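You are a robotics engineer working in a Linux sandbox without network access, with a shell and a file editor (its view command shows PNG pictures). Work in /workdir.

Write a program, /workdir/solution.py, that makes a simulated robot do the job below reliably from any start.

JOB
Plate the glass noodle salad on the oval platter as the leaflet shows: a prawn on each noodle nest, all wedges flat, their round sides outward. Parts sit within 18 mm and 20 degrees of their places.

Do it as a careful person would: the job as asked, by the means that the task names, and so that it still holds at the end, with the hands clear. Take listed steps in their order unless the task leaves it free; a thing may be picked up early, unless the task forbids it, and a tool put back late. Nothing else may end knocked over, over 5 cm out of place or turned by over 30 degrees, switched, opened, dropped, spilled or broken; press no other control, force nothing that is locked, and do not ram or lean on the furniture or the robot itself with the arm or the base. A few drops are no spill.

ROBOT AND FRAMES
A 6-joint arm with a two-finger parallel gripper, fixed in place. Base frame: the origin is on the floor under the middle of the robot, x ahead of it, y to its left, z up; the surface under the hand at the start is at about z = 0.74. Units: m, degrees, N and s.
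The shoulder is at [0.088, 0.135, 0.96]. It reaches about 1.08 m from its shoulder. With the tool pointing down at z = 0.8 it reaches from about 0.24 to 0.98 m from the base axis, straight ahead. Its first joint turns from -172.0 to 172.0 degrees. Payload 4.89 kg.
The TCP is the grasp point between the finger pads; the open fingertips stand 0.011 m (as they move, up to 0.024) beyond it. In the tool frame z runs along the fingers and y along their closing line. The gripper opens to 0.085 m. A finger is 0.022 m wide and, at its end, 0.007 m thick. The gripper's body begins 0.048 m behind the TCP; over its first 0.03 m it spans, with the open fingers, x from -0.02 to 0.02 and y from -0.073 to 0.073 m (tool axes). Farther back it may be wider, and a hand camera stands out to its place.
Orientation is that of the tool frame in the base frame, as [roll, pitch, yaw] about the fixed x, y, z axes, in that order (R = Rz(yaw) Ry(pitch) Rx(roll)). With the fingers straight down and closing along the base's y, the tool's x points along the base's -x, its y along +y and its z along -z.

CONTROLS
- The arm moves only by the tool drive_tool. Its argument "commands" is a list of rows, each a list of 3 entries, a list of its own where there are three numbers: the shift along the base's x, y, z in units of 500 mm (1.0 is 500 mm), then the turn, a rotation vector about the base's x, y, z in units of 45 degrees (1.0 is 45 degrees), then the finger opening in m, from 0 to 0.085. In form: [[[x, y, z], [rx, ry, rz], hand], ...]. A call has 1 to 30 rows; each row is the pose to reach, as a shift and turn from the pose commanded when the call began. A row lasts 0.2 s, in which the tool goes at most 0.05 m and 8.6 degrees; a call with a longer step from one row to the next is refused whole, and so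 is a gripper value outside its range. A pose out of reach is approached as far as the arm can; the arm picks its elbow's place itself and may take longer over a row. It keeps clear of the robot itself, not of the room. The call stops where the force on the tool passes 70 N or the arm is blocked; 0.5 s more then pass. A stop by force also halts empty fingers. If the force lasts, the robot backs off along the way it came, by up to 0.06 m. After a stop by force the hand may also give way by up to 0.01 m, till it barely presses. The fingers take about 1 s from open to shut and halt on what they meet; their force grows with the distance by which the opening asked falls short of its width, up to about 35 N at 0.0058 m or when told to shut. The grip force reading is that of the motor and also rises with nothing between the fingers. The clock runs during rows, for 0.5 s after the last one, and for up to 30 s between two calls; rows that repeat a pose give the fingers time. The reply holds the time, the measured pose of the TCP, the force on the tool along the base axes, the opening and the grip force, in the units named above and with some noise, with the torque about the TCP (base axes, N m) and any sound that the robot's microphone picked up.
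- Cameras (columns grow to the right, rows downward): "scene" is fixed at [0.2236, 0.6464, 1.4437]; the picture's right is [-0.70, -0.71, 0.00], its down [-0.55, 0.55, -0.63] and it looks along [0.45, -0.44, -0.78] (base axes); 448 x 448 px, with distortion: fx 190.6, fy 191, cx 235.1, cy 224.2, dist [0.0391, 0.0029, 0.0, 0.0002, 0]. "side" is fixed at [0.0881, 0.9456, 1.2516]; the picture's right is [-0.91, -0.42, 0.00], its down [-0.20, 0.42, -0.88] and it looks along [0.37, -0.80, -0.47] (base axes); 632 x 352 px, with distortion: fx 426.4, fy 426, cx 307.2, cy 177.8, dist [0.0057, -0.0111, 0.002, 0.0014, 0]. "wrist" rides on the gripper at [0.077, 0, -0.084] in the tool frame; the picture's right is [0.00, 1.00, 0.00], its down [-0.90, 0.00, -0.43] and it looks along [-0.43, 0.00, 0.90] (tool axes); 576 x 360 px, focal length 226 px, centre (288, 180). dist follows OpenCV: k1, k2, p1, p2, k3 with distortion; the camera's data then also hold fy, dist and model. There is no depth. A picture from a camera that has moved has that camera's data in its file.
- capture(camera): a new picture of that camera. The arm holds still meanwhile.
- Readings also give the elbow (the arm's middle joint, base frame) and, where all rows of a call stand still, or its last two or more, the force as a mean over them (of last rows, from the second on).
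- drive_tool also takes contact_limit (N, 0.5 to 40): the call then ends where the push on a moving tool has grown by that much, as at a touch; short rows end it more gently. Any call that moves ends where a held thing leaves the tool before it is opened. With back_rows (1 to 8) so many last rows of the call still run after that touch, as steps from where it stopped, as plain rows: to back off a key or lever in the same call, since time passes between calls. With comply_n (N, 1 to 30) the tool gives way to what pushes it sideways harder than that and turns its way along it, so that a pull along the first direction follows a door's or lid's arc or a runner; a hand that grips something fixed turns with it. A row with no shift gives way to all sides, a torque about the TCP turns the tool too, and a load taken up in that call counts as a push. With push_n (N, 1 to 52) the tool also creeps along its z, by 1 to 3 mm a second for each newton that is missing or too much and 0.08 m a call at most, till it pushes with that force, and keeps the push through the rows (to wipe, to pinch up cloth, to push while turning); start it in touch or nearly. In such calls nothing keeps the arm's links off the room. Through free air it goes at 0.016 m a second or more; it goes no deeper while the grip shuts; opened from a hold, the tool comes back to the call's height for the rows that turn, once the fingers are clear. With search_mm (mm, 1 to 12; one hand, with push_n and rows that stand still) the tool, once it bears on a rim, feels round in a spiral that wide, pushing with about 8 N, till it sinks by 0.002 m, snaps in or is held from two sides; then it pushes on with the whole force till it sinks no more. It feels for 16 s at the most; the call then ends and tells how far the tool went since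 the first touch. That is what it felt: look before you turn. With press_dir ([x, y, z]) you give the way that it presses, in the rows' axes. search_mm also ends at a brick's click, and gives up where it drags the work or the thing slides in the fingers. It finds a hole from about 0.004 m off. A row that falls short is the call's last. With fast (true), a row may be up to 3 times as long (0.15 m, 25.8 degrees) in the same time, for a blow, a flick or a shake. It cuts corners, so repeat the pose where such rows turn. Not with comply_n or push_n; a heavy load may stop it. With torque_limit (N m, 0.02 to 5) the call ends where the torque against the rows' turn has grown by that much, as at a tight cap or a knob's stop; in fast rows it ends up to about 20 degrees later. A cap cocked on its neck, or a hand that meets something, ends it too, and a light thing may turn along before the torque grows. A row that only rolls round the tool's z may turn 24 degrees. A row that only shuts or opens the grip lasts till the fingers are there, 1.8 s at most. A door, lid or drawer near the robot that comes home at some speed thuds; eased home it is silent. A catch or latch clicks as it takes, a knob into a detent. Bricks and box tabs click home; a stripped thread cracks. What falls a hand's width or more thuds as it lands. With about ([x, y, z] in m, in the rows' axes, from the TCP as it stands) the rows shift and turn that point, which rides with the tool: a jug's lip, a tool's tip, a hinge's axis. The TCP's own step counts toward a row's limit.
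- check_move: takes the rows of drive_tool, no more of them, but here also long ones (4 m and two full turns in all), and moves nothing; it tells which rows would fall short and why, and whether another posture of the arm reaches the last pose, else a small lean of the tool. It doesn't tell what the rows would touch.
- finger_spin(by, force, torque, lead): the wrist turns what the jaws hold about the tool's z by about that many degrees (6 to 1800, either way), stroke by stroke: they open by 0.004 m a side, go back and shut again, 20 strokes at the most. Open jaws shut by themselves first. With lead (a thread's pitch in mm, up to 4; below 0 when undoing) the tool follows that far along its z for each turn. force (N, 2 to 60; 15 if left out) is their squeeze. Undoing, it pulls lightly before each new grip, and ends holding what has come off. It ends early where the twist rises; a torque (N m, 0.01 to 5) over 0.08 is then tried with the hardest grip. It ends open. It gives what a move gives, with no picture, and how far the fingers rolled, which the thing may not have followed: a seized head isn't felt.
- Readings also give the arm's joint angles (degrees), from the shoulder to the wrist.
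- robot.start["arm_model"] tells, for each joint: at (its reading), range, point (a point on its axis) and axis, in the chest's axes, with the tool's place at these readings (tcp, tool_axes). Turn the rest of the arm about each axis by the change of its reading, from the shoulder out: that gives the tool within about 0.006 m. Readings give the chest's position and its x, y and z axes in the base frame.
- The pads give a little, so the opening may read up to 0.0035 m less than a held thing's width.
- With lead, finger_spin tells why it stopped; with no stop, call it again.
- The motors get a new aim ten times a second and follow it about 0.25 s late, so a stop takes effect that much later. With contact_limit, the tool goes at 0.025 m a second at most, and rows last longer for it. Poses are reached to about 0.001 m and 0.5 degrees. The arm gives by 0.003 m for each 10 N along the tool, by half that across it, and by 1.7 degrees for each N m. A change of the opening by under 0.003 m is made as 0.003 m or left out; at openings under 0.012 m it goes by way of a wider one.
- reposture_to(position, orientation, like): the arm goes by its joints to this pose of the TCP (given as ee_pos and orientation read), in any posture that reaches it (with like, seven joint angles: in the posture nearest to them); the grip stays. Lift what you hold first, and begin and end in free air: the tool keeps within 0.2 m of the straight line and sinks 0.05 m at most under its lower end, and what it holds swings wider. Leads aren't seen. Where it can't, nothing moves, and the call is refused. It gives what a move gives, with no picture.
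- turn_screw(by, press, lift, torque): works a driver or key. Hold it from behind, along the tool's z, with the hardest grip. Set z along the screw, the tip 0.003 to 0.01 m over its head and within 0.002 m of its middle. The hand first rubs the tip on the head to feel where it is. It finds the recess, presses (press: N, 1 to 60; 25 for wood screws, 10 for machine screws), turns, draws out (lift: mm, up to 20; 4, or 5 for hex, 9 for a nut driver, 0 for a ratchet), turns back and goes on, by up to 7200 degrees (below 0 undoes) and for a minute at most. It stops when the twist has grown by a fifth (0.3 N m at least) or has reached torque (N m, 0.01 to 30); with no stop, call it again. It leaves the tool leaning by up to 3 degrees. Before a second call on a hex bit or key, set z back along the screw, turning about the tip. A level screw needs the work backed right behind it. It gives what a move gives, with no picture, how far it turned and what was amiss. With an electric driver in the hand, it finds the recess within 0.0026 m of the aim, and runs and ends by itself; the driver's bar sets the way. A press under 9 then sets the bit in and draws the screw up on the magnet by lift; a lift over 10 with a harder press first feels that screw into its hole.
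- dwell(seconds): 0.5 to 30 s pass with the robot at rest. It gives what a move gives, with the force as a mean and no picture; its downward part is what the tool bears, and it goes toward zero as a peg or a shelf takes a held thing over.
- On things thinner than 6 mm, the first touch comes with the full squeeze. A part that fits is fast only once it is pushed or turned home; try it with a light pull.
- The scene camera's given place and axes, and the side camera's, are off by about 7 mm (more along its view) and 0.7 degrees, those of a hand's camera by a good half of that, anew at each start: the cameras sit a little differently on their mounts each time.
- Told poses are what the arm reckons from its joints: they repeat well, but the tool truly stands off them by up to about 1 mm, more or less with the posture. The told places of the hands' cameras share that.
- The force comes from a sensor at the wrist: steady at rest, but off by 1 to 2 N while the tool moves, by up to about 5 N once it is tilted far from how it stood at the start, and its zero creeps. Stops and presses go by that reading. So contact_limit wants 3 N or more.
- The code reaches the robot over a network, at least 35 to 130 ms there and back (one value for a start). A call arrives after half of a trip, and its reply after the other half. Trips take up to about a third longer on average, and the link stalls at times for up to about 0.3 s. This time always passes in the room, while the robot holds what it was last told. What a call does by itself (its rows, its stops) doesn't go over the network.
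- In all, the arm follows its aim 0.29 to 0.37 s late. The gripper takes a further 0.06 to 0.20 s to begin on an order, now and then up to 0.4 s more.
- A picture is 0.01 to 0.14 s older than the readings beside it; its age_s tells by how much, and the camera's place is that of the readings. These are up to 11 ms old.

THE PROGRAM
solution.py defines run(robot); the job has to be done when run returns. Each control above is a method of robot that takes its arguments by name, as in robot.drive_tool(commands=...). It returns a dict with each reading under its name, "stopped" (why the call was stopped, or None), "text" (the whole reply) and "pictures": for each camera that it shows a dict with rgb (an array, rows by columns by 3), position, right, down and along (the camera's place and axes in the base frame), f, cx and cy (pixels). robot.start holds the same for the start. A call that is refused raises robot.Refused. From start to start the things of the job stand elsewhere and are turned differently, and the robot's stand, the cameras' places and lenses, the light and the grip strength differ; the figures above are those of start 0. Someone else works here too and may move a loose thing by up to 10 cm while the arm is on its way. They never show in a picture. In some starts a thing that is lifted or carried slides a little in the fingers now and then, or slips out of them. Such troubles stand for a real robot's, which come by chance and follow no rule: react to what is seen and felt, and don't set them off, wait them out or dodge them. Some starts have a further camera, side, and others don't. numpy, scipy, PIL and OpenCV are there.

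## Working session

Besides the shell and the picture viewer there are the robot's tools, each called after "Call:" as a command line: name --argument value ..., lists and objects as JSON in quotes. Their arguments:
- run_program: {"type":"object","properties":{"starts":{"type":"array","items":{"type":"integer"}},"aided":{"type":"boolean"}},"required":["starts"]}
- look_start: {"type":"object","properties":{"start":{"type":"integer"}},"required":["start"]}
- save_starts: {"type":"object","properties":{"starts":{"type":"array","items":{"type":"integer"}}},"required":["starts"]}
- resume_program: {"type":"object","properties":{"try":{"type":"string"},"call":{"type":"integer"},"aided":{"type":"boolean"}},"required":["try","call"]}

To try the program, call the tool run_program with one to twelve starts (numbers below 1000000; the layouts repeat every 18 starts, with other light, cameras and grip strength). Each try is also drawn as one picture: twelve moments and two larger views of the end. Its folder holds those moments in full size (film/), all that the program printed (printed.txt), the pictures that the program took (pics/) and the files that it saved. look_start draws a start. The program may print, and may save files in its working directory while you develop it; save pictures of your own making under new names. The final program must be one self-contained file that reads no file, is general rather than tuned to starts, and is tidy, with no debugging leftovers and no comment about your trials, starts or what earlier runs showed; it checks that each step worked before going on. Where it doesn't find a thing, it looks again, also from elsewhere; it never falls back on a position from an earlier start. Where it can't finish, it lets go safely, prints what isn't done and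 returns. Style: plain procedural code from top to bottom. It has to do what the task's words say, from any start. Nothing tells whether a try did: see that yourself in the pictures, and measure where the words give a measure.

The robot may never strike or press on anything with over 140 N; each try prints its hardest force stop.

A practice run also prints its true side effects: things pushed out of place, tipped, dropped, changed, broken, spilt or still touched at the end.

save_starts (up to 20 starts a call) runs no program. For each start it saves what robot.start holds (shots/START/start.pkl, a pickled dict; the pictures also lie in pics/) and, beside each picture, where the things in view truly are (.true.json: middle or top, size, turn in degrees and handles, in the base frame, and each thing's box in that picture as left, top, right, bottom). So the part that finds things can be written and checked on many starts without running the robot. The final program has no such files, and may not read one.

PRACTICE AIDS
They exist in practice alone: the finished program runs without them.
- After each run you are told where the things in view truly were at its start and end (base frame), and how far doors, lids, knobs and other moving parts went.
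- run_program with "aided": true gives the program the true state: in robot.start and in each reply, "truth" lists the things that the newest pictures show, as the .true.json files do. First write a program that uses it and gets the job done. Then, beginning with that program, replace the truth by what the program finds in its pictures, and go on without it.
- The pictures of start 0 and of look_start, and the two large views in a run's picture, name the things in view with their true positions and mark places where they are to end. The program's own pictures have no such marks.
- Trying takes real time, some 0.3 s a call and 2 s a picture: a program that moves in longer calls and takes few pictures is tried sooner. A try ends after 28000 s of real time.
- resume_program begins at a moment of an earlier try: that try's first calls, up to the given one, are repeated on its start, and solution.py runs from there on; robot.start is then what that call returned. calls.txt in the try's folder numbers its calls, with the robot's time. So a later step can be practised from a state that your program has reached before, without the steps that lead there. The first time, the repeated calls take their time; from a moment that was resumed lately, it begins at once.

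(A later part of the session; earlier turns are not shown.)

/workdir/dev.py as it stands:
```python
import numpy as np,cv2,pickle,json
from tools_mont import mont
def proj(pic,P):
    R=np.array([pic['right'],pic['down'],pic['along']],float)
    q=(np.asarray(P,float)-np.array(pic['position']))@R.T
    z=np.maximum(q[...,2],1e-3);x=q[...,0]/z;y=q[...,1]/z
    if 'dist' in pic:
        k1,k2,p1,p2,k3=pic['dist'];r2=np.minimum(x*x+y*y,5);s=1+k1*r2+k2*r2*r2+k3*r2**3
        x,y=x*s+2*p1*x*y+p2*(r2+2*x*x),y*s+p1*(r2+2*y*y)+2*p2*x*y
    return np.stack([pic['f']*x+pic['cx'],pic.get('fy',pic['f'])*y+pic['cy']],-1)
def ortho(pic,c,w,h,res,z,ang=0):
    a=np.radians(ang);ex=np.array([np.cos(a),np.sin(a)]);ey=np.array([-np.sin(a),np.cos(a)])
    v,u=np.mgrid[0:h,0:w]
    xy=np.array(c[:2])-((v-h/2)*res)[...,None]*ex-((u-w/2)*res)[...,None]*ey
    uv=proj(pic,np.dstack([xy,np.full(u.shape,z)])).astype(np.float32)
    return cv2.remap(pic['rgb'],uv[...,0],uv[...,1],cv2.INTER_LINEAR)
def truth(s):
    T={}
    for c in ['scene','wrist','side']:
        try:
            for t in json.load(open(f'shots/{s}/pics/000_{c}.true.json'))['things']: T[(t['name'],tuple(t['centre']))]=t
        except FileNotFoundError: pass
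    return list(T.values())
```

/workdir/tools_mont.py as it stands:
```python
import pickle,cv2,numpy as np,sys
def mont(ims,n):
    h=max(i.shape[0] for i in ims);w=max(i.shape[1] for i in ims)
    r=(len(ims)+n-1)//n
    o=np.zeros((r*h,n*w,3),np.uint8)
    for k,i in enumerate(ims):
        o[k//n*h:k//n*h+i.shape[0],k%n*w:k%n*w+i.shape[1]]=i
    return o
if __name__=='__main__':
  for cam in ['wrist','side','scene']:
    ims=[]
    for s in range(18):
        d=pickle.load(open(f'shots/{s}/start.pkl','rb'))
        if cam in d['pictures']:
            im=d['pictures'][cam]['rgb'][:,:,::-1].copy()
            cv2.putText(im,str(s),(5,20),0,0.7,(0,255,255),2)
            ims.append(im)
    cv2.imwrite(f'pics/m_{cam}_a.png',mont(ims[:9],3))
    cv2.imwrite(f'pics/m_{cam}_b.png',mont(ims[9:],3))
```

Call:
run_program --starts '[9,10,11,12,13,14,15,16,17]' --aided true

```text
start 9: the program ran to its end; ended at 50 s after 40 calls; force stops 0; side effects: none; picture: runs/007_start9/film.png
truly, at the start (base frame, m): oval platter middle [0.373, 0.39, 0.751], turned -45.0 degrees; glass noodle nest middle [0.411, 0.127, 0.763], turned -126.0 degrees; prawn middle [0.689, 0.042, 0.747], turned 135.0 degrees; glass noodle nest middle [0.509, 0.184, 0.763], turned -62.0 degrees; prawn middle [0.569, 0.141, 0.757], turned -112.0 degrees; glass noodle nest middle [0.612, 0.239, 0.763], turned -83.0 degrees; prawn middle [0.535, -0.033, 0.757], turned -37.0 degrees; tomato wedge middle [0.125, 0.354, 0.746], turned -66.0 degrees; onion wedge middle [0.035, 0.517, 0.756], turned 176.0 degrees; tomato wedge middle [0.121, 0.518, 0.756], turned -62.0 degrees; onion wedge middle [0.058, 0.581, 0.756], turned -45.0 degrees; tomato wedge middle [0.175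, 0.571, 0.756], turned -28.0 degrees; onion wedge middle [0.112, 0.635, 0.756], turned -62.0 degrees; tomato wedge middle [0.305, 0.637, 0.746], turned -73.0 degrees; onion wedge middle [0.009, 0.677, 0.746], turned 152.0 degrees; lime wedge middle [0.636, 0.092, 0.756], turned -62.0 degrees
truly, at the end (base frame, m): oval platter middle [0.373, 0.39, 0.751], turned -45.0 degrees; glass noodle nest middle [0.411, 0.127, 0.763], turned -126.0 degrees; prawn middle [0.689, 0.042, 0.747], turned 135.0 degrees; glass noodle nest middle [0.509, 0.184, 0.763], turned -62.0 degrees; prawn middle [0.569, 0.141, 0.757], turned -112.0 degrees; glass noodle nest middle [0.612, 0.239, 0.763], turned -83.0 degrees; prawn middle [0.535, -0.033, 0.757], turned -37.0 degrees; tomato wedge middle [0.125, 0.354, 0.746], turned -66.0 degrees; onion wedge middle [0.035, 0.517, 0.756], turned 176.0 degrees; tomato wedge middle [0.121, 0.518, 0.756], turned -62.0 degrees; onion wedge middle [0.058, 0.581, 0.756], turned -45.0 degrees; tomato wedge middle [0.175, 0.571, 0.756], turned -28.0 degrees; onion wedge middle [0.112, 0.635, 0.756], turned -62.0 degrees; tomato wedge middle [0.305, 0.637, 0.746], turned -73.0 degrees; onion wedge middle [0.009, 0.677, 0.746], turned 152.0 degrees; lime wedge middle [0.636, 0.092, 0.756], turned -62.0 degrees

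start 10: the program ran to its end; ended at 56 s after 50 calls; force stops 0; side effects: none; picture: runs/007_start10/film.png
truly, at the start (base frame, m): oval platter middle [0.356, 0.611, 0.751], turned -50.0 degrees; glass noodle nest middle [0.547, 0.175, 0.763], turned -98.0 degrees; prawn middle [0.658, 0.196, 0.747], turned -117.0 degrees; glass noodle nest middle [0.509, 0.396, 0.763], turned -62.0 degrees; prawn middle [0.562, 0.336, 0.757], turned -45.0 degrees; glass noodle nest middle [0.351, 0.358, 0.753], turned -140.0 degrees; prawn middle [0.627, 0.452, 0.757], turned 111.0 degrees; tomato wedge middle [0.017, 0.957, 0.746], turned 26.0 degrees; onion wedge middle [-0.012, 0.684, 0.754], turned 9.0 degrees; tomato wedge middle [0.121, 0.73, 0.756], turned -62.0 degrees; onion wedge middle [0.058, 0.793, 0.756], turned -45.0 degrees; tomato wedge middle [0.175, 0.783, 0.756], turned -28.0 degrees; onion wedge middle [0.101, 0.819, 0.756], turned 48.0 degrees; tomato wedge middle [-0.089, 0.805, 0.746], turned 60.0 degrees; onion wedge middle [0.106, 0.992, 0.746], turned -79.0 degrees; lime wedge middle [0.636, 0.304, 0.756], turned -62.0 degrees
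truly, at the end (base frame, m): oval platter middle [0.356, 0.611, 0.751], turned -50.0 degrees; glass noodle nest middle [0.547, 0.175, 0.763], turned -98.0 degrees; prawn middle [0.658, 0.196, 0.747], turned -117.0 degrees; glass noodle nest middle [0.509, 0.396, 0.763], turned -62.0 degrees; prawn middle [0.562, 0.336, 0.757], turned -45.0 degrees; glass noodle nest middle [0.351, 0.358, 0.753], turned -140.0 degrees; prawn middle [0.627, 0.452, 0.757], turned 111.0 degrees; tomato wedge middle [0.017, 0.957, 0.746], turned 26.0 degrees; onion wedge middle [-0.012, 0.684, 0.754], turned 9.0 degrees; tomato wedge middle [0.121, 0.73, 0.756], turned -62.0 degrees; onion wedge middle [0.058, 0.793, 0.756], turned -45.0 degrees; tomato wedge middle [0.175, 0.783, 0.756], turned -28.0 degrees; onion wedge middle [0.101, 0.819, 0.756], turned 48.0 degrees; tomato wedge middle [-0.089, 0.805, 0.746], turned 60.0 degrees; onion wedge middle [0.106, 0.992, 0.746], turned -79.0 degrees; lime wedge middle [0.636, 0.304, 0.756], turned -62.0 degrees

start 11: the program ran to its end; ended at 55 s after 50 calls; force stops 0; side effects: none; picture: runs/007_start11/film.png
truly, at the start (base frame, m): oval platter middle [0.407, 0.532, 0.751], turned -43.0 degrees; glass noodle nest middle [0.507, 0.149, 0.758], turned 144.0 degrees; prawn middle [0.776, 0.214, 0.747], turned -79.0 degrees; glass noodle nest middle [0.583, 0.309, 0.763], turned -36.0 degrees; prawn middle [0.633, 0.265, 0.757], turned -45.0 degrees; glass noodle nest middle [0.697, 0.396, 0.763], turned 67.0 degrees; prawn middle [0.678, 0.18, 0.757], turned 62.0 degrees; tomato wedge middle [0.488, 0.692, 0.746], turned -49.0 degrees; onion wedge middle [0.056, 0.7, 0.756], turned -92.0 degrees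; tomato wedge middle [0.192, 0.659, 0.756], turned -62.0 degrees; onion wedge middle [0.129, 0.723, 0.756], turned -45.0 degrees; tomato wedge middle [0.246, 0.713, 0.756], turned -28.0 degrees; onion wedge middle [0.182, 0.776, 0.756], turned -62.0 degrees; tomato wedge middle [0.106, 0.887, 0.746], turned 166.0 degrees; onion wedge middle [0.41, 0.928, 0.746], turned 21.0 degrees; lime wedge middle [0.623, 0.207, 0.756], turned 130.0 degrees
truly, at the end (base frame, m): oval platter middle [0.407, 0.532, 0.751], turned -43.0 degrees; glass noodle nest middle [0.507, 0.149, 0.758], turned 144.0 degrees; prawn middle [0.776, 0.214, 0.747], turned -79.0 degrees; glass noodle nest middle [0.583, 0.309, 0.763], turned -36.0 degrees; prawn middle [0.633, 0.265, 0.757], turned -45.0 degrees; glass noodle nest middle [0.697, 0.396, 0.763], turned 67.0 degrees; prawn middle [0.678, 0.18, 0.757], turned 62.0 degrees; tomato wedge middle [0.488, 0.692, 0.746], turned -49.0 degrees; onion wedge middle [0.056, 0.7, 0.756], turned -92.0 degrees; tomato wedge middle [0.192, 0.659, 0.756], turned -62.0 degrees; onion wedge middle [0.129, 0.723, 0.756], turned -45.0 degrees; tomato wedge middle [0.246, 0.713, 0.756], turned -28.0 degrees; onion wedge middle [0.182, 0.776, 0.756], turned -62.0 degrees; tomato wedge middle [0.106, 0.887, 0.746], turned 166.0 degrees; onion wedge middle [0.41, 0.928, 0.746], turned 21.0 degrees; lime wedge middle [0.623, 0.207, 0.756], turned 130.0 degrees

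start 12: the program ran to its end; ended at 42 s after 40 calls; force stops 0; side effects: none; picture: runs/007_start12/film.png
truly, at the start (base frame, m): oval platter middle [0.354, 0.449, 0.751], turned -42.0 degrees; glass noodle nest middle [0.705, 0.121, 0.753], turned 2.0 degrees; prawn middle [0.747, 0.274, 0.747], turned -46.0 degrees; glass noodle nest middle [0.509, 0.255, 0.763], turned -62.0 degrees; prawn middle [0.562, 0.194, 0.757], turned -45.0 degrees; glass noodle nest middle [0.787, 0.189, 0.753], turned -25.0 degrees; prawn middle [0.502, 0.523, 0.747], turned 132.0 degrees; tomato wedge middle [0.063, 0.475, 0.755], turned -15.0 degrees; onion wedge middle [0.002, 0.639, 0.756], turned 111.0 degrees; tomato wedge middle [0.121, 0.588, 0.756], turned -62.0 degrees; onion wedge middle [0.058, 0.652, 0.756], turned -45.0 degrees; tomato wedge middle [0.147, 0.633, 0.756], turned -55.0 degrees; onion wedge middle [0.125, 0.684, 0.756], turned 52.0 degrees; tomato wedge middle [0.366, 0.841, 0.746], turned -58.0 degrees; onion wedge middle [-0.001, 0.518, 0.746], turned 134.0 degrees; lime wedge middle [0.636, 0.163, 0.756], turned -62.0 degrees
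truly, at the end (base frame, m): oval platter middle [0.354, 0.449, 0.751], turned -42.0 degrees; glass noodle nest middle [0.705, 0.121, 0.753], turned 2.0 degrees; prawn middle [0.747, 0.274, 0.747], turned -46.0 degrees; glass noodle nest middle [0.509, 0.255, 0.763], turned -62.0 degrees; prawn middle [0.562, 0.194, 0.757], turned -45.0 degrees; glass noodle nest middle [0.787, 0.189, 0.753], turned -25.0 degrees; prawn middle [0.502, 0.523, 0.747], turned 132.0 degrees; tomato wedge middle [0.063, 0.475, 0.755], turned -15.0 degrees; onion wedge middle [0.002, 0.639, 0.756], turned 111.0 degrees; tomato wedge middle [0.121, 0.588, 0.756], turned -62.0 degrees; onion wedge middle [0.058, 0.652, 0.756], turned -45.0 degrees; tomato wedge middle [0.147, 0.633, 0.756], turned -55.0 degrees; onion wedge middle [0.125, 0.684, 0.756], turned 52.0 degrees; tomato wedge middle [0.366, 0.841, 0.746], turned -58.0 degrees; onion wedge middle [-0.001, 0.518, 0.746], turned 134.0 degrees; lime wedge middle [0.636, 0.163, 0.756], turned -62.0 degrees

start 13: the program ran to its end; ended at 58 s after 50 calls; force stops 0; side effects: none; picture: runs/007_start13/film.png
truly, at the start (base frame, m): oval platter middle [0.509, 0.117, 0.751], turned -89.0 degrees; glass noodle nest middle [0.546, -0.245, 0.763], turned 53.0 degrees; prawn middle [0.265, -0.008, 0.747], turned 149.0 degrees; glass noodle nest middle [0.457, -0.125, 0.763], turned -32.0 degrees; prawn middle [0.435, -0.21, 0.757], turned -90.0 degrees; glass noodle nest middle [0.606, -0.351, 0.753], turned -43.0 degrees; prawn middle [0.504, -0.359, 0.747], turned -58.0 degrees; tomato wedge middle [0.319, 0.285, 0.746], turned -63.0 degrees; onion wedge middle [0.298, 0.507, 0.756], turned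 86.0 degrees; tomato wedge middle [0.395, 0.394, 0.756], turned -98.0 degrees; onion wedge middle [0.402, 0.47, 0.756], turned -90.0 degrees; tomato wedge middle [0.478, 0.38, 0.756], turned -73.0 degrees; onion wedge middle [0.478, 0.47, 0.756], turned -107.0 degrees; tomato wedge middle [0.329, 0.167, 0.746], turned -41.0 degrees; onion wedge middle [0.259, 0.386, 0.746], turned 0.0 degrees; lime wedge middle [0.465, -0.285, 0.756], turned -107.0 degrees
truly, at the end (base frame, m): oval platter middle [0.509, 0.117, 0.751], turned -89.0 degrees; glass noodle nest middle [0.546, -0.245, 0.763], turned 53.0 degrees; prawn middle [0.265, -0.008, 0.747], turned 149.0 degrees; glass noodle nest middle [0.457, -0.125, 0.763], turned -32.0 degrees; prawn middle [0.435, -0.21, 0.757], turned -90.0 degrees; glass noodle nest middle [0.606, -0.351, 0.753], turned -43.0 degrees; prawn middle [0.504, -0.359, 0.747], turned -58.0 degrees; tomato wedge middle [0.319, 0.285, 0.746], turned -63.0 degrees; onion wedge middle [0.298, 0.507, 0.756], turned 86.0 degrees; tomato wedge middle [0.395, 0.394, 0.756], turned -98.0 degrees; onion wedge middle [0.402, 0.47, 0.756], turned -90.0 degrees; tomato wedge middle [0.478, 0.38, 0.756], turned -73.0 degrees; onion wedge middle [0.478, 0.47, 0.756], turned -107.0 degrees; tomato wedge middle [0.329, 0.167, 0.746], turned -41.0 degrees; onion wedge middle [0.259, 0.386, 0.746], turned 0.0 degrees; lime wedge middle [0.465, -0.285, 0.756], turned -107.0 degrees

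start 14: the program ran to its end; ended at 53 s after 50 calls; force stops 0; side effects: none; picture: runs/007_start14/film.png
truly, at the start (base frame, m): oval platter middle [0.494, 0.439, 0.751], turned 135.0 degrees; glass noodle nest middle [0.524, 0.148, 0.759], turned -21.0 degrees; prawn middle [0.381, 0.269, 0.747], turned -7.0 degrees; glass noodle nest middle [0.638, 0.261, 0.763], turned -109.0 degrees; prawn middle [0.709, 0.201, 0.757], turned -45.0 degrees; glass noodle nest middle [0.882, 0.278, 0.759], turned -97.0 degrees; prawn middle [0.823, 0.091, 0.747], turned -50.0 degrees; tomato wedge middle [0.122, 0.743, 0.746], turned -167.0 degrees; onion wedge middle [0.121, 0.582, 0.756], turned 120.0 degrees; tomato wedge middle [0.241, 0.603, 0.756], turned 64.0 degrees; onion wedge middle [0.206, 0.65, 0.756], turned -49.0 degrees; tomato wedge middle [0.304, 0.648, 0.756], turned -62.0 degrees; onion wedge middle [0.263, 0.699, 0.756], turned -66.0 degrees; tomato wedge middle [0.19, 0.822, 0.746], turned 29.0 degrees; onion wedge middle [0.538, 0.668, 0.746], turned 46.0 degrees; lime wedge middle [0.784, 0.17, 0.756], turned -62.0 degrees
truly, at the end (base frame, m): oval platter middle [0.494, 0.439, 0.751], turned 135.0 degrees; glass noodle nest middle [0.524, 0.148, 0.759], turned -21.0 degrees; prawn middle [0.381, 0.269, 0.747], turned -7.0 degrees; glass noodle nest middle [0.638, 0.261, 0.763], turned -109.0 degrees; prawn middle [0.709, 0.201, 0.757], turned -45.0 degrees; glass noodle nest middle [0.882, 0.278, 0.759], turned -97.0 degrees; prawn middle [0.823, 0.091, 0.747], turned -50.0 degrees; tomato wedge middle [0.122, 0.743, 0.746], turned -167.0 degrees; onion wedge middle [0.121, 0.582, 0.756], turned 120.0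 degrees; tomato wedge middle [0.241, 0.603, 0.756], turned 64.0 degrees; onion wedge middle [0.206, 0.65, 0.756], turned -49.0 degrees; tomato wedge middle [0.304, 0.648, 0.756], turned -62.0 degrees; onion wedge middle [0.263, 0.699, 0.756], turned -66.0 degrees; tomato wedge middle [0.19, 0.822, 0.746], turned 29.0 degrees; onion wedge middle [0.538, 0.668, 0.746], turned 46.0 degrees; lime wedge middle [0.784, 0.17, 0.756], turned -62.0 degrees

start 15: the program ran to its end; ended at 70 s after 60 calls; force stops 0; side effects: none; picture: runs/007_start15/film.png
truly, at the start (base frame, m): oval platter middle [0.593, 0.071, 0.751], turned 5.0 degrees; glass noodle nest middle [0.418, -0.125, 0.759], turned 167.0 degrees; prawn middle [0.516, -0.279, 0.757], turned 157.0 degrees; glass noodle nest middle [0.59, -0.13, 0.763], turned -107.0 degrees; prawn middle [0.57, -0.204, 0.757], turned 56.0 degrees; glass noodle nest middle [0.755, -0.332, 0.759], turned 178.0 degrees; prawn middle [0.42, -0.207, 0.752], turned 164.0 degrees; tomato wedge middle [0.508, 0.264, 0.746], turned -37.0 degrees; onion wedge middle [0.47, 0.507, 0.756], turned 23.0 degrees; tomato wedge middle [0.552, 0.38, 0.756], turned -107.0 degrees; onion wedge middle [0.552, 0.47, 0.756], turned -90.0 degrees; tomato wedge middle [0.628, 0.38, 0.756], turned -73.0 degrees; onion wedge middle [0.628, 0.47, 0.756], turned -107.0 degrees; tomato wedge middle [0.678, 0.237, 0.746], turned 124.0 degrees; onion wedge middle [0.77, 0.563, 0.746], turned 70.0 degrees; lime wedge middle [0.615, -0.285, 0.756], turned -107.0 degrees
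truly, at the end (base frame, m): oval platter middle [0.593, 0.071, 0.751], turned 5.0 degrees; glass noodle nest middle [0.418, -0.125, 0.759], turned 167.0 degrees; prawn middle [0.516, -0.279, 0.757], turned 157.0 degrees; glass noodle nest middle [0.59, -0.13, 0.763], turned -107.0 degrees; prawn middle [0.57, -0.204, 0.757], turned 56.0 degrees; glass noodle nest middle [0.755, -0.332, 0.759], turned 178.0 degrees; prawn middle [0.42, -0.207, 0.752], turned 164.0 degrees; tomato wedge middle [0.508, 0.264, 0.746], turned -37.0 degrees; onion wedge middle [0.47, 0.507, 0.756], turned 23.0 degrees; tomato wedge middle [0.552, 0.38, 0.756], turned -107.0 degrees; onion wedge middle [0.552, 0.47, 0.756], turned -90.0 degrees; tomato wedge middle [0.628, 0.38, 0.756], turned -73.0 degrees; onion wedge middle [0.628, 0.47, 0.756], turned -107.0 degrees; tomato wedge middle [0.678, 0.237, 0.746], turned 124.0 degrees; onion wedge middle [0.77, 0.563, 0.746], turned 70.0 degrees; lime wedge middle [0.615, -0.285, 0.756], turned -107.0 degrees

start 16: the program ran to its end; ended at 58 s after 55 calls; force stops 0; side effects: none; picture: runs/007_start16/film.png
truly, at the start (base frame, m): oval platter middle [0.431, 0.137, 0.751], turned 149.0 degrees; glass noodle nest middle [0.291, -0.331, 0.76], turned -16.0 degrees; prawn middle [0.396, -0.337, 0.751], turned 101.0 degrees; glass noodle nest middle [0.44, -0.13, 0.763], turned -107.0 degrees; prawn middle [0.461, -0.195, 0.757], turned 178.0 degrees; glass noodle nest middle [0.569, -0.364, 0.753], turned 111.0 degrees; prawn middle [0.477, -0.377, 0.747], turned 120.0 degrees; tomato wedge middle [0.509, 0.594, 0.746], turned 144.0 degrees; onion wedge middle [0.299, 0.453, 0.756], turned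 -30.0 degrees; tomato wedge middle [0.402, 0.38, 0.756], turned -107.0 degrees; onion wedge middle [0.402, 0.47, 0.756], turned -90.0 degrees; tomato wedge middle [0.478, 0.38, 0.756], turned -73.0 degrees; onion wedge middle [0.453, 0.468, 0.756], turned -59.0 degrees; tomato wedge middle [0.403, 0.557, 0.746], turned -8.0 degrees; onion wedge middle [0.562, 0.375, 0.756], turned 79.0 degrees; lime wedge middle [0.454, -0.269, 0.756], turned 25.0 degrees
truly, at the end (base frame, m): oval platter middle [0.431, 0.137, 0.751], turned 149.0 degrees; glass noodle nest middle [0.291, -0.331, 0.76], turned -16.0 degrees; prawn middle [0.396, -0.337, 0.751], turned 101.0 degrees; glass noodle nest middle [0.44, -0.13, 0.763], turned -107.0 degrees; prawn middle [0.461, -0.195, 0.757], turned 178.0 degrees; glass noodle nest middle [0.569, -0.364, 0.753], turned 111.0 degrees; prawn middle [0.477, -0.377, 0.747], turned 120.0 degrees; tomato wedge middle [0.509, 0.594, 0.746], turned 144.0 degrees; onion wedge middle [0.299, 0.453, 0.756], turned -30.0 degrees; tomato wedge middle [0.402, 0.38, 0.756], turned -107.0 degrees; onion wedge middle [0.402, 0.47, 0.756], turned -90.0 degrees; tomato wedge middle [0.478, 0.38, 0.756], turned -73.0 degrees; onion wedge middle [0.453, 0.468, 0.756], turned -59.0 degrees; tomato wedge middle [0.403, 0.557, 0.746], turned -8.0 degrees; onion wedge middle [0.562, 0.375, 0.756], turned 79.0 degrees; lime wedge middle [0.454, -0.269, 0.756], turned 25.0 degrees

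start 17: the program ran to its end; ended at 68 s after 60 calls; force stops 0; side effects: none; picture: runs/007_start17/film.png
truly, at the start (base frame, m): oval platter middle [0.366, 0.478, 0.751], turned -145.0 degrees; glass noodle nest middle [0.403, 0.192, 0.763], turned 155.0 degrees; prawn middle [0.467, 0.082, 0.747], turned 142.0 degrees; glass noodle nest middle [0.51, 0.267, 0.763], turned -56.0 degrees; prawn middle [0.581, 0.216, 0.757], turned -46.0 degrees; glass noodle nest middle [0.778, 0.259, 0.76], turned -147.0 degrees; prawn middle [0.747, 0.146, 0.747], turned -108.0 degrees; tomato wedge middle [0.249, 0.612, 0.751], turned 152.0 degrees; onion wedge middle [0.012, 0.606, 0.756], turned -15.0 degrees; tomato wedge middle [0.157, 0.624, 0.756], turned -62.0 degrees; onion wedge middle [0.093, 0.687, 0.756], turned -45.0 degrees; tomato wedge middle [0.211, 0.677, 0.756], turned -28.0 degrees; onion wedge middle [0.14, 0.702, 0.756], turned 137.0 degrees; tomato wedge middle [0.272, 0.878, 0.746], turned -76.0 degrees; onion wedge middle [0.179, 0.856, 0.754], turned -106.0 degrees; lime wedge middle [0.659, 0.197, 0.756], turned -95.0 degrees
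truly, at the end (base frame, m): oval platter middle [0.366, 0.478, 0.751], turned -145.0 degrees; glass noodle nest middle [0.403, 0.192, 0.763], turned 155.0 degrees; prawn middle [0.467, 0.082, 0.747], turned 142.0 degrees; glass noodle nest middle [0.51, 0.267, 0.763], turned -56.0 degrees; prawn middle [0.581, 0.216, 0.757], turned -46.0 degrees; glass noodle nest middle [0.778, 0.259, 0.76], turned -147.0 degrees; prawn middle [0.747, 0.146, 0.747], turned -108.0 degrees; tomato wedge middle [0.249, 0.612, 0.751], turned 152.0 degrees; onion wedge middle [0.012, 0.606, 0.756], turned -15.0 degrees; tomato wedge middle [0.157, 0.624, 0.756], turned -62.0 degrees; onion wedge middle [0.093, 0.687, 0.756], turned -45.0 degrees; tomato wedge middle [0.211, 0.677, 0.756], turned -28.0 degrees; onion wedge middle [0.14, 0.702, 0.756], turned 137.0 degrees; tomato wedge middle [0.272, 0.878, 0.746], turned -76.0 degrees; onion wedge middle [0.179, 0.856, 0.754], turned -106.0 degrees; lime wedge middle [0.659, 0.197, 0.756], turned -95.0 degrees
```

```bash
cd /workdir; mkdir -p data; for s in $(seq 0 17); do cp runs/00[67]_start$s/data.pkl data/d$s.pkl; done
python3 -c "
from dev import *
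ims=[]
for s in [0,4,8,11]:
    D=pickle.load(open(f'data/d{s}.pkl','rb'))
    ims+=[r['pictures']['wrist']['rgb'][:,:,::-1] for r in D['survey']]
cv2.imwrite('pics/a.png',mont(ims[:15]+ims[18:21],3))
"
```

```text
(no output)
```

View /workdir/pics/a.png

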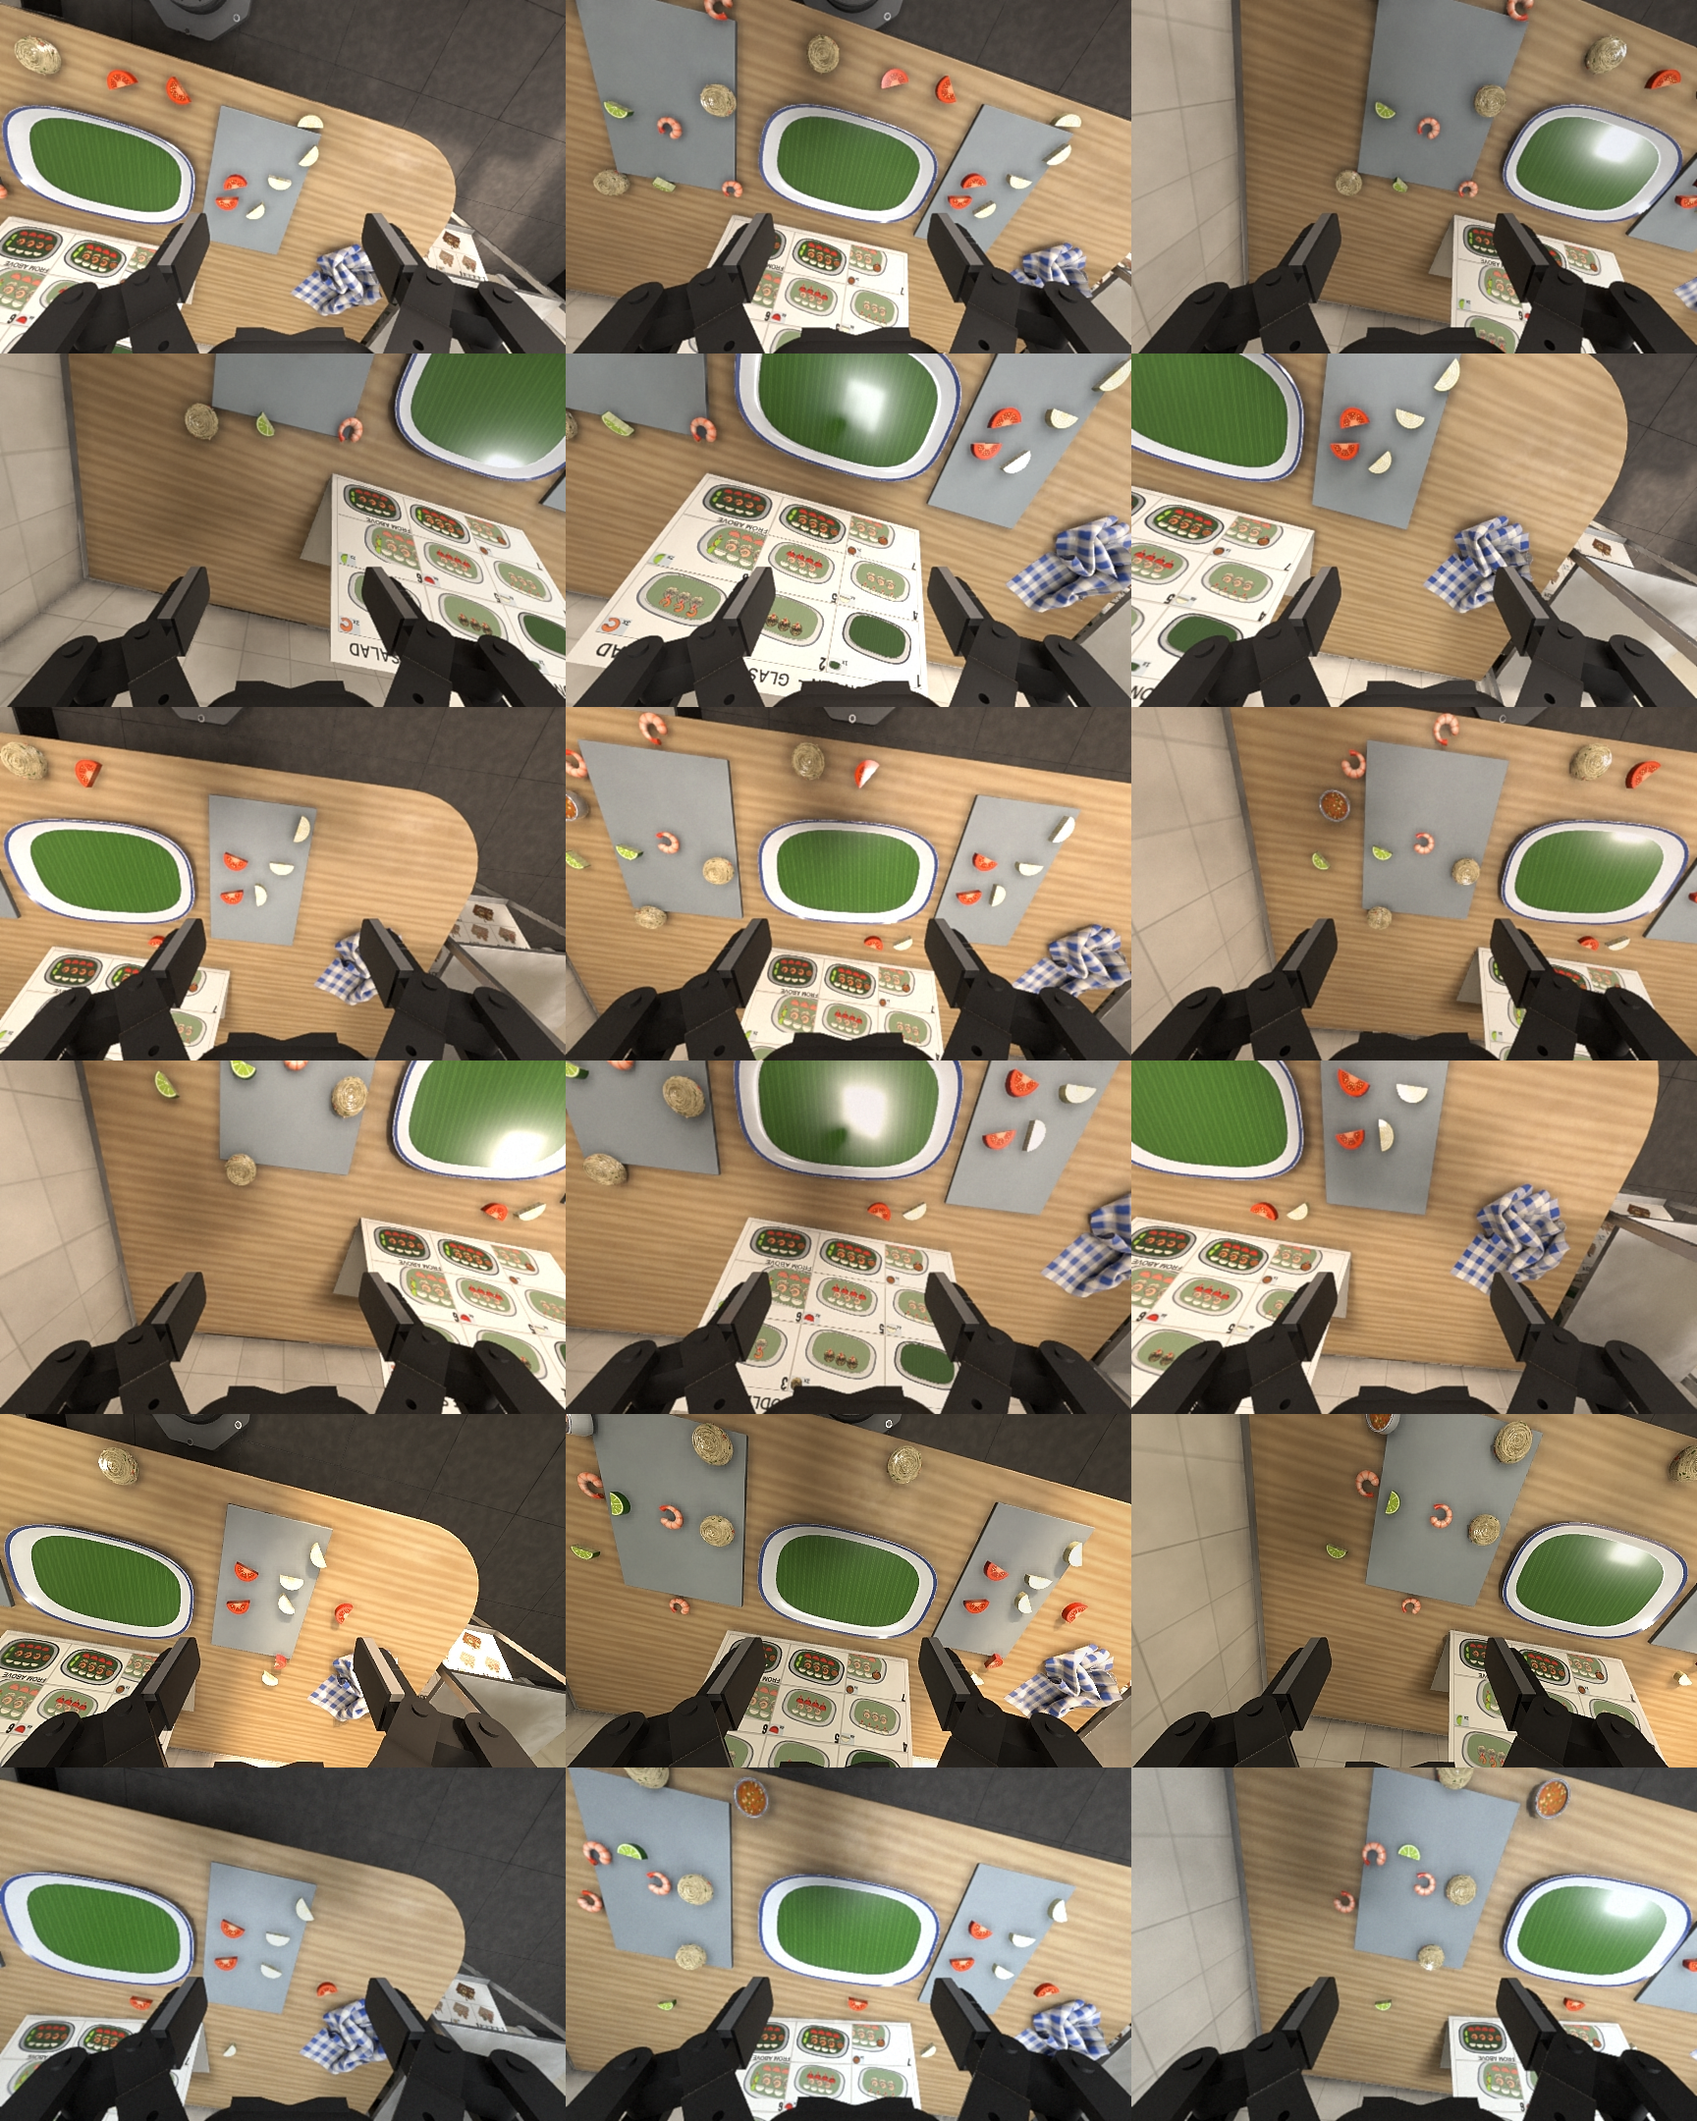

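```bash
cd /workdir; cat > t1.py <<'E'
from dev import *
from scipy.spatial.transform import Rotation as Rot
C=pickle.load(open('runs/004_start0/close.pkl','rb'))
ims=[]
for r,ax in zip(C[-3:],[1,1,0]):
    R=Rot.from_euler('xyz',r['orientation'],degrees=True).as_matrix(); p=np.array(r['ee_pos'])
    v,u=np.mgrid[0:520,0:600]
    a=(u-300)*0.0004; z=(v-420)*0.0004
    P=p+a[...,None]*R[:,ax]+z[...,None]*R[:,2]
    uv=proj(r['pictures']['side'],P).astype(np.float32)
    im=cv2.remap(r['pictures']['side']['rgb'],uv[...,0],uv[...,1],cv2.INTER_CUBIC)[:,:,::-1]
    im=(255*(im/255.)**0.6).astype(np.uint8).copy()
    for k in range(0,600,50): cv2.line(im,(k,0),(k,520),(0,255,0) if k==300 else (200,200,0),1)
    for k in range(20,520,50): cv2.line(im,(0,k),(600,k),(0,255,0) if k==420 else (200,200,0),1)
    ims.append(im)
cv2.imwrite('pics/a.png',mont(ims,3))
E
python3 t1.py
```

```text
Traceback (most recent call last):
  File "/workdir/t1.py", line 6, in <module>
    R=Rot.from_euler('xyz',r['orientation'],degrees=True).as_matrix(); p=np.array(r['ee_pos'])
                           ~^^^^^^^^^^^^^^^
KeyError: 'orientation'
```

View /workdir/pics/a.png

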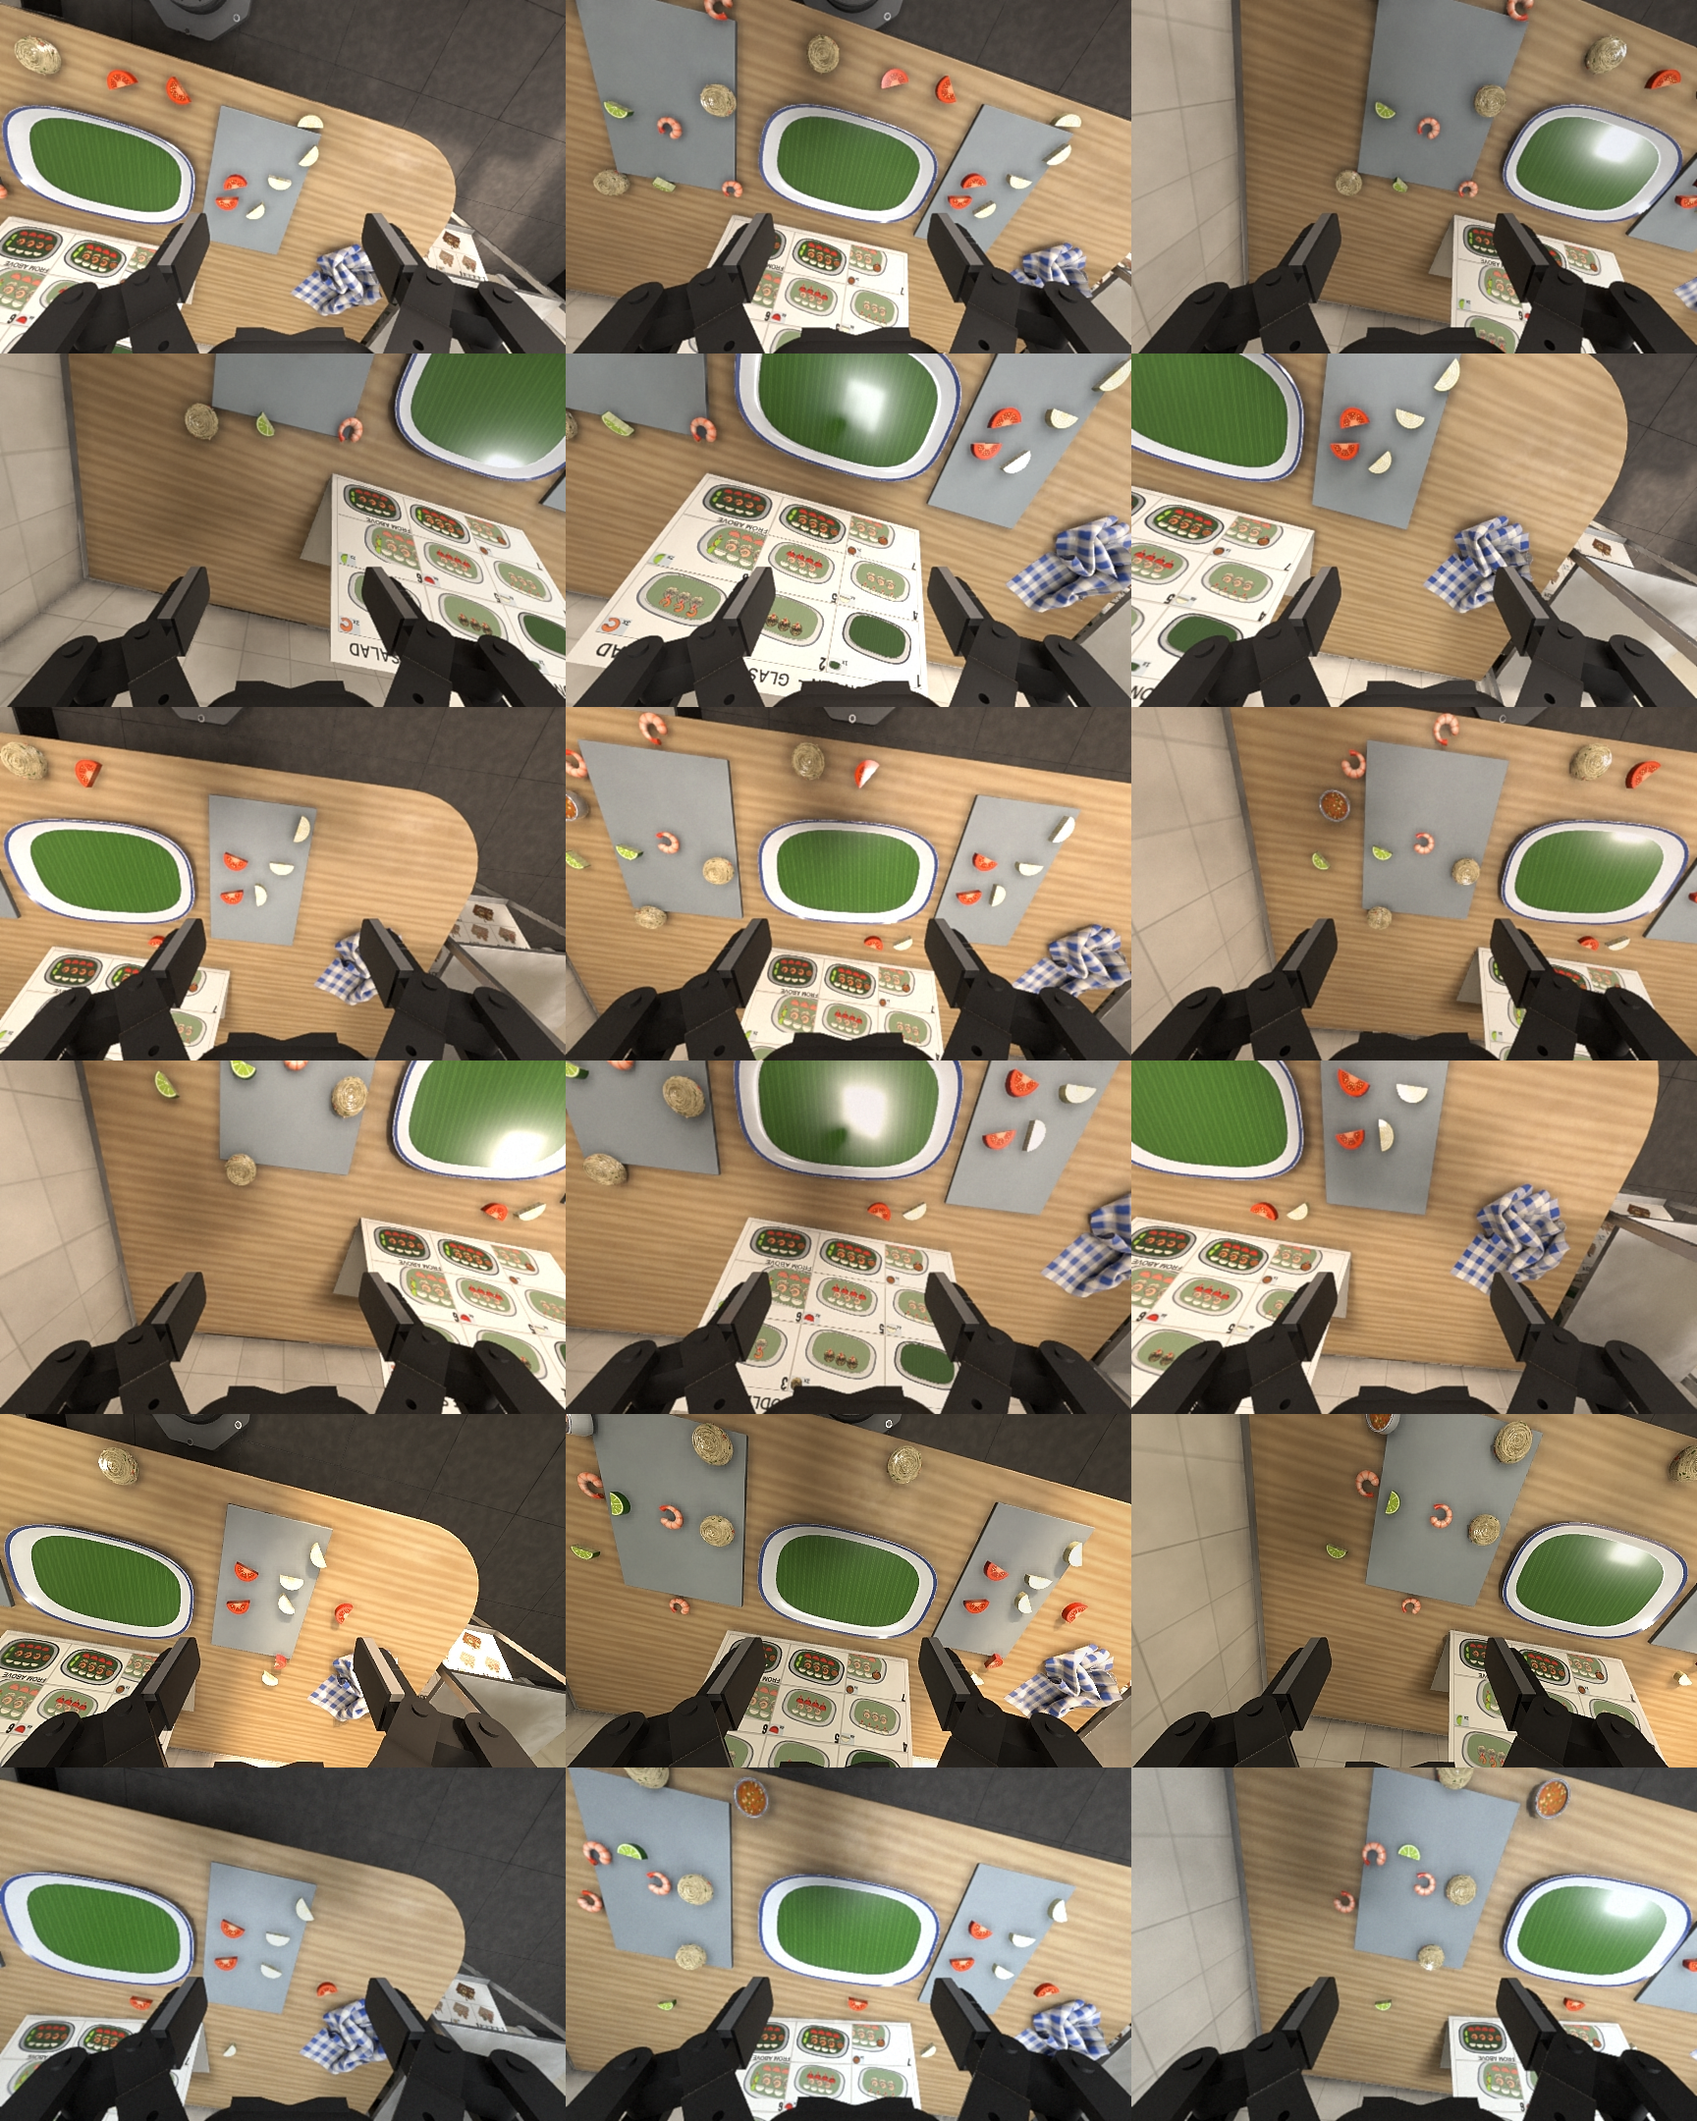

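```bash
cd /workdir; sed -i "s/for r,ax in zip(C\[-3:\],\[1,1,0\]):/for r,ax,yaw in zip(C[-3:],[1,1,0],[-65,-65,25]):/; s/    R=Rot.from_euler.*/    R=Rot.from_euler('z',yaw,degrees=True).as_matrix()@np.diag([-1.,1,-1]); p=np.array([0.19,0.72,1.06])/; s#pics/a.png#pics/b.png#" t1.py; python3 t1.py; python3 -c "
import pickle
C=pickle.load(open('runs/004_start0/close.pkl','rb')); print(C[0].keys(), {k:v for k,v in C[0]['pictures']['wrist'].items() if k!='rgb'})"
```

```text
dict_keys(['stopped', 'text', 'taken', 'pictures']) {'position': array([0.6139, 0.4495, 0.884 ]), 'right': array([-3.1e-03,  1.0e+00,  9.0e-04]), 'down': array([0.9019, 0.0024, 0.4318]), 'along': array([ 0.4318,  0.0021, -0.9019]), 'f': 226.1, 'cx': 288.0, 'cy': 180.0, 'age_s': 0.098}
```

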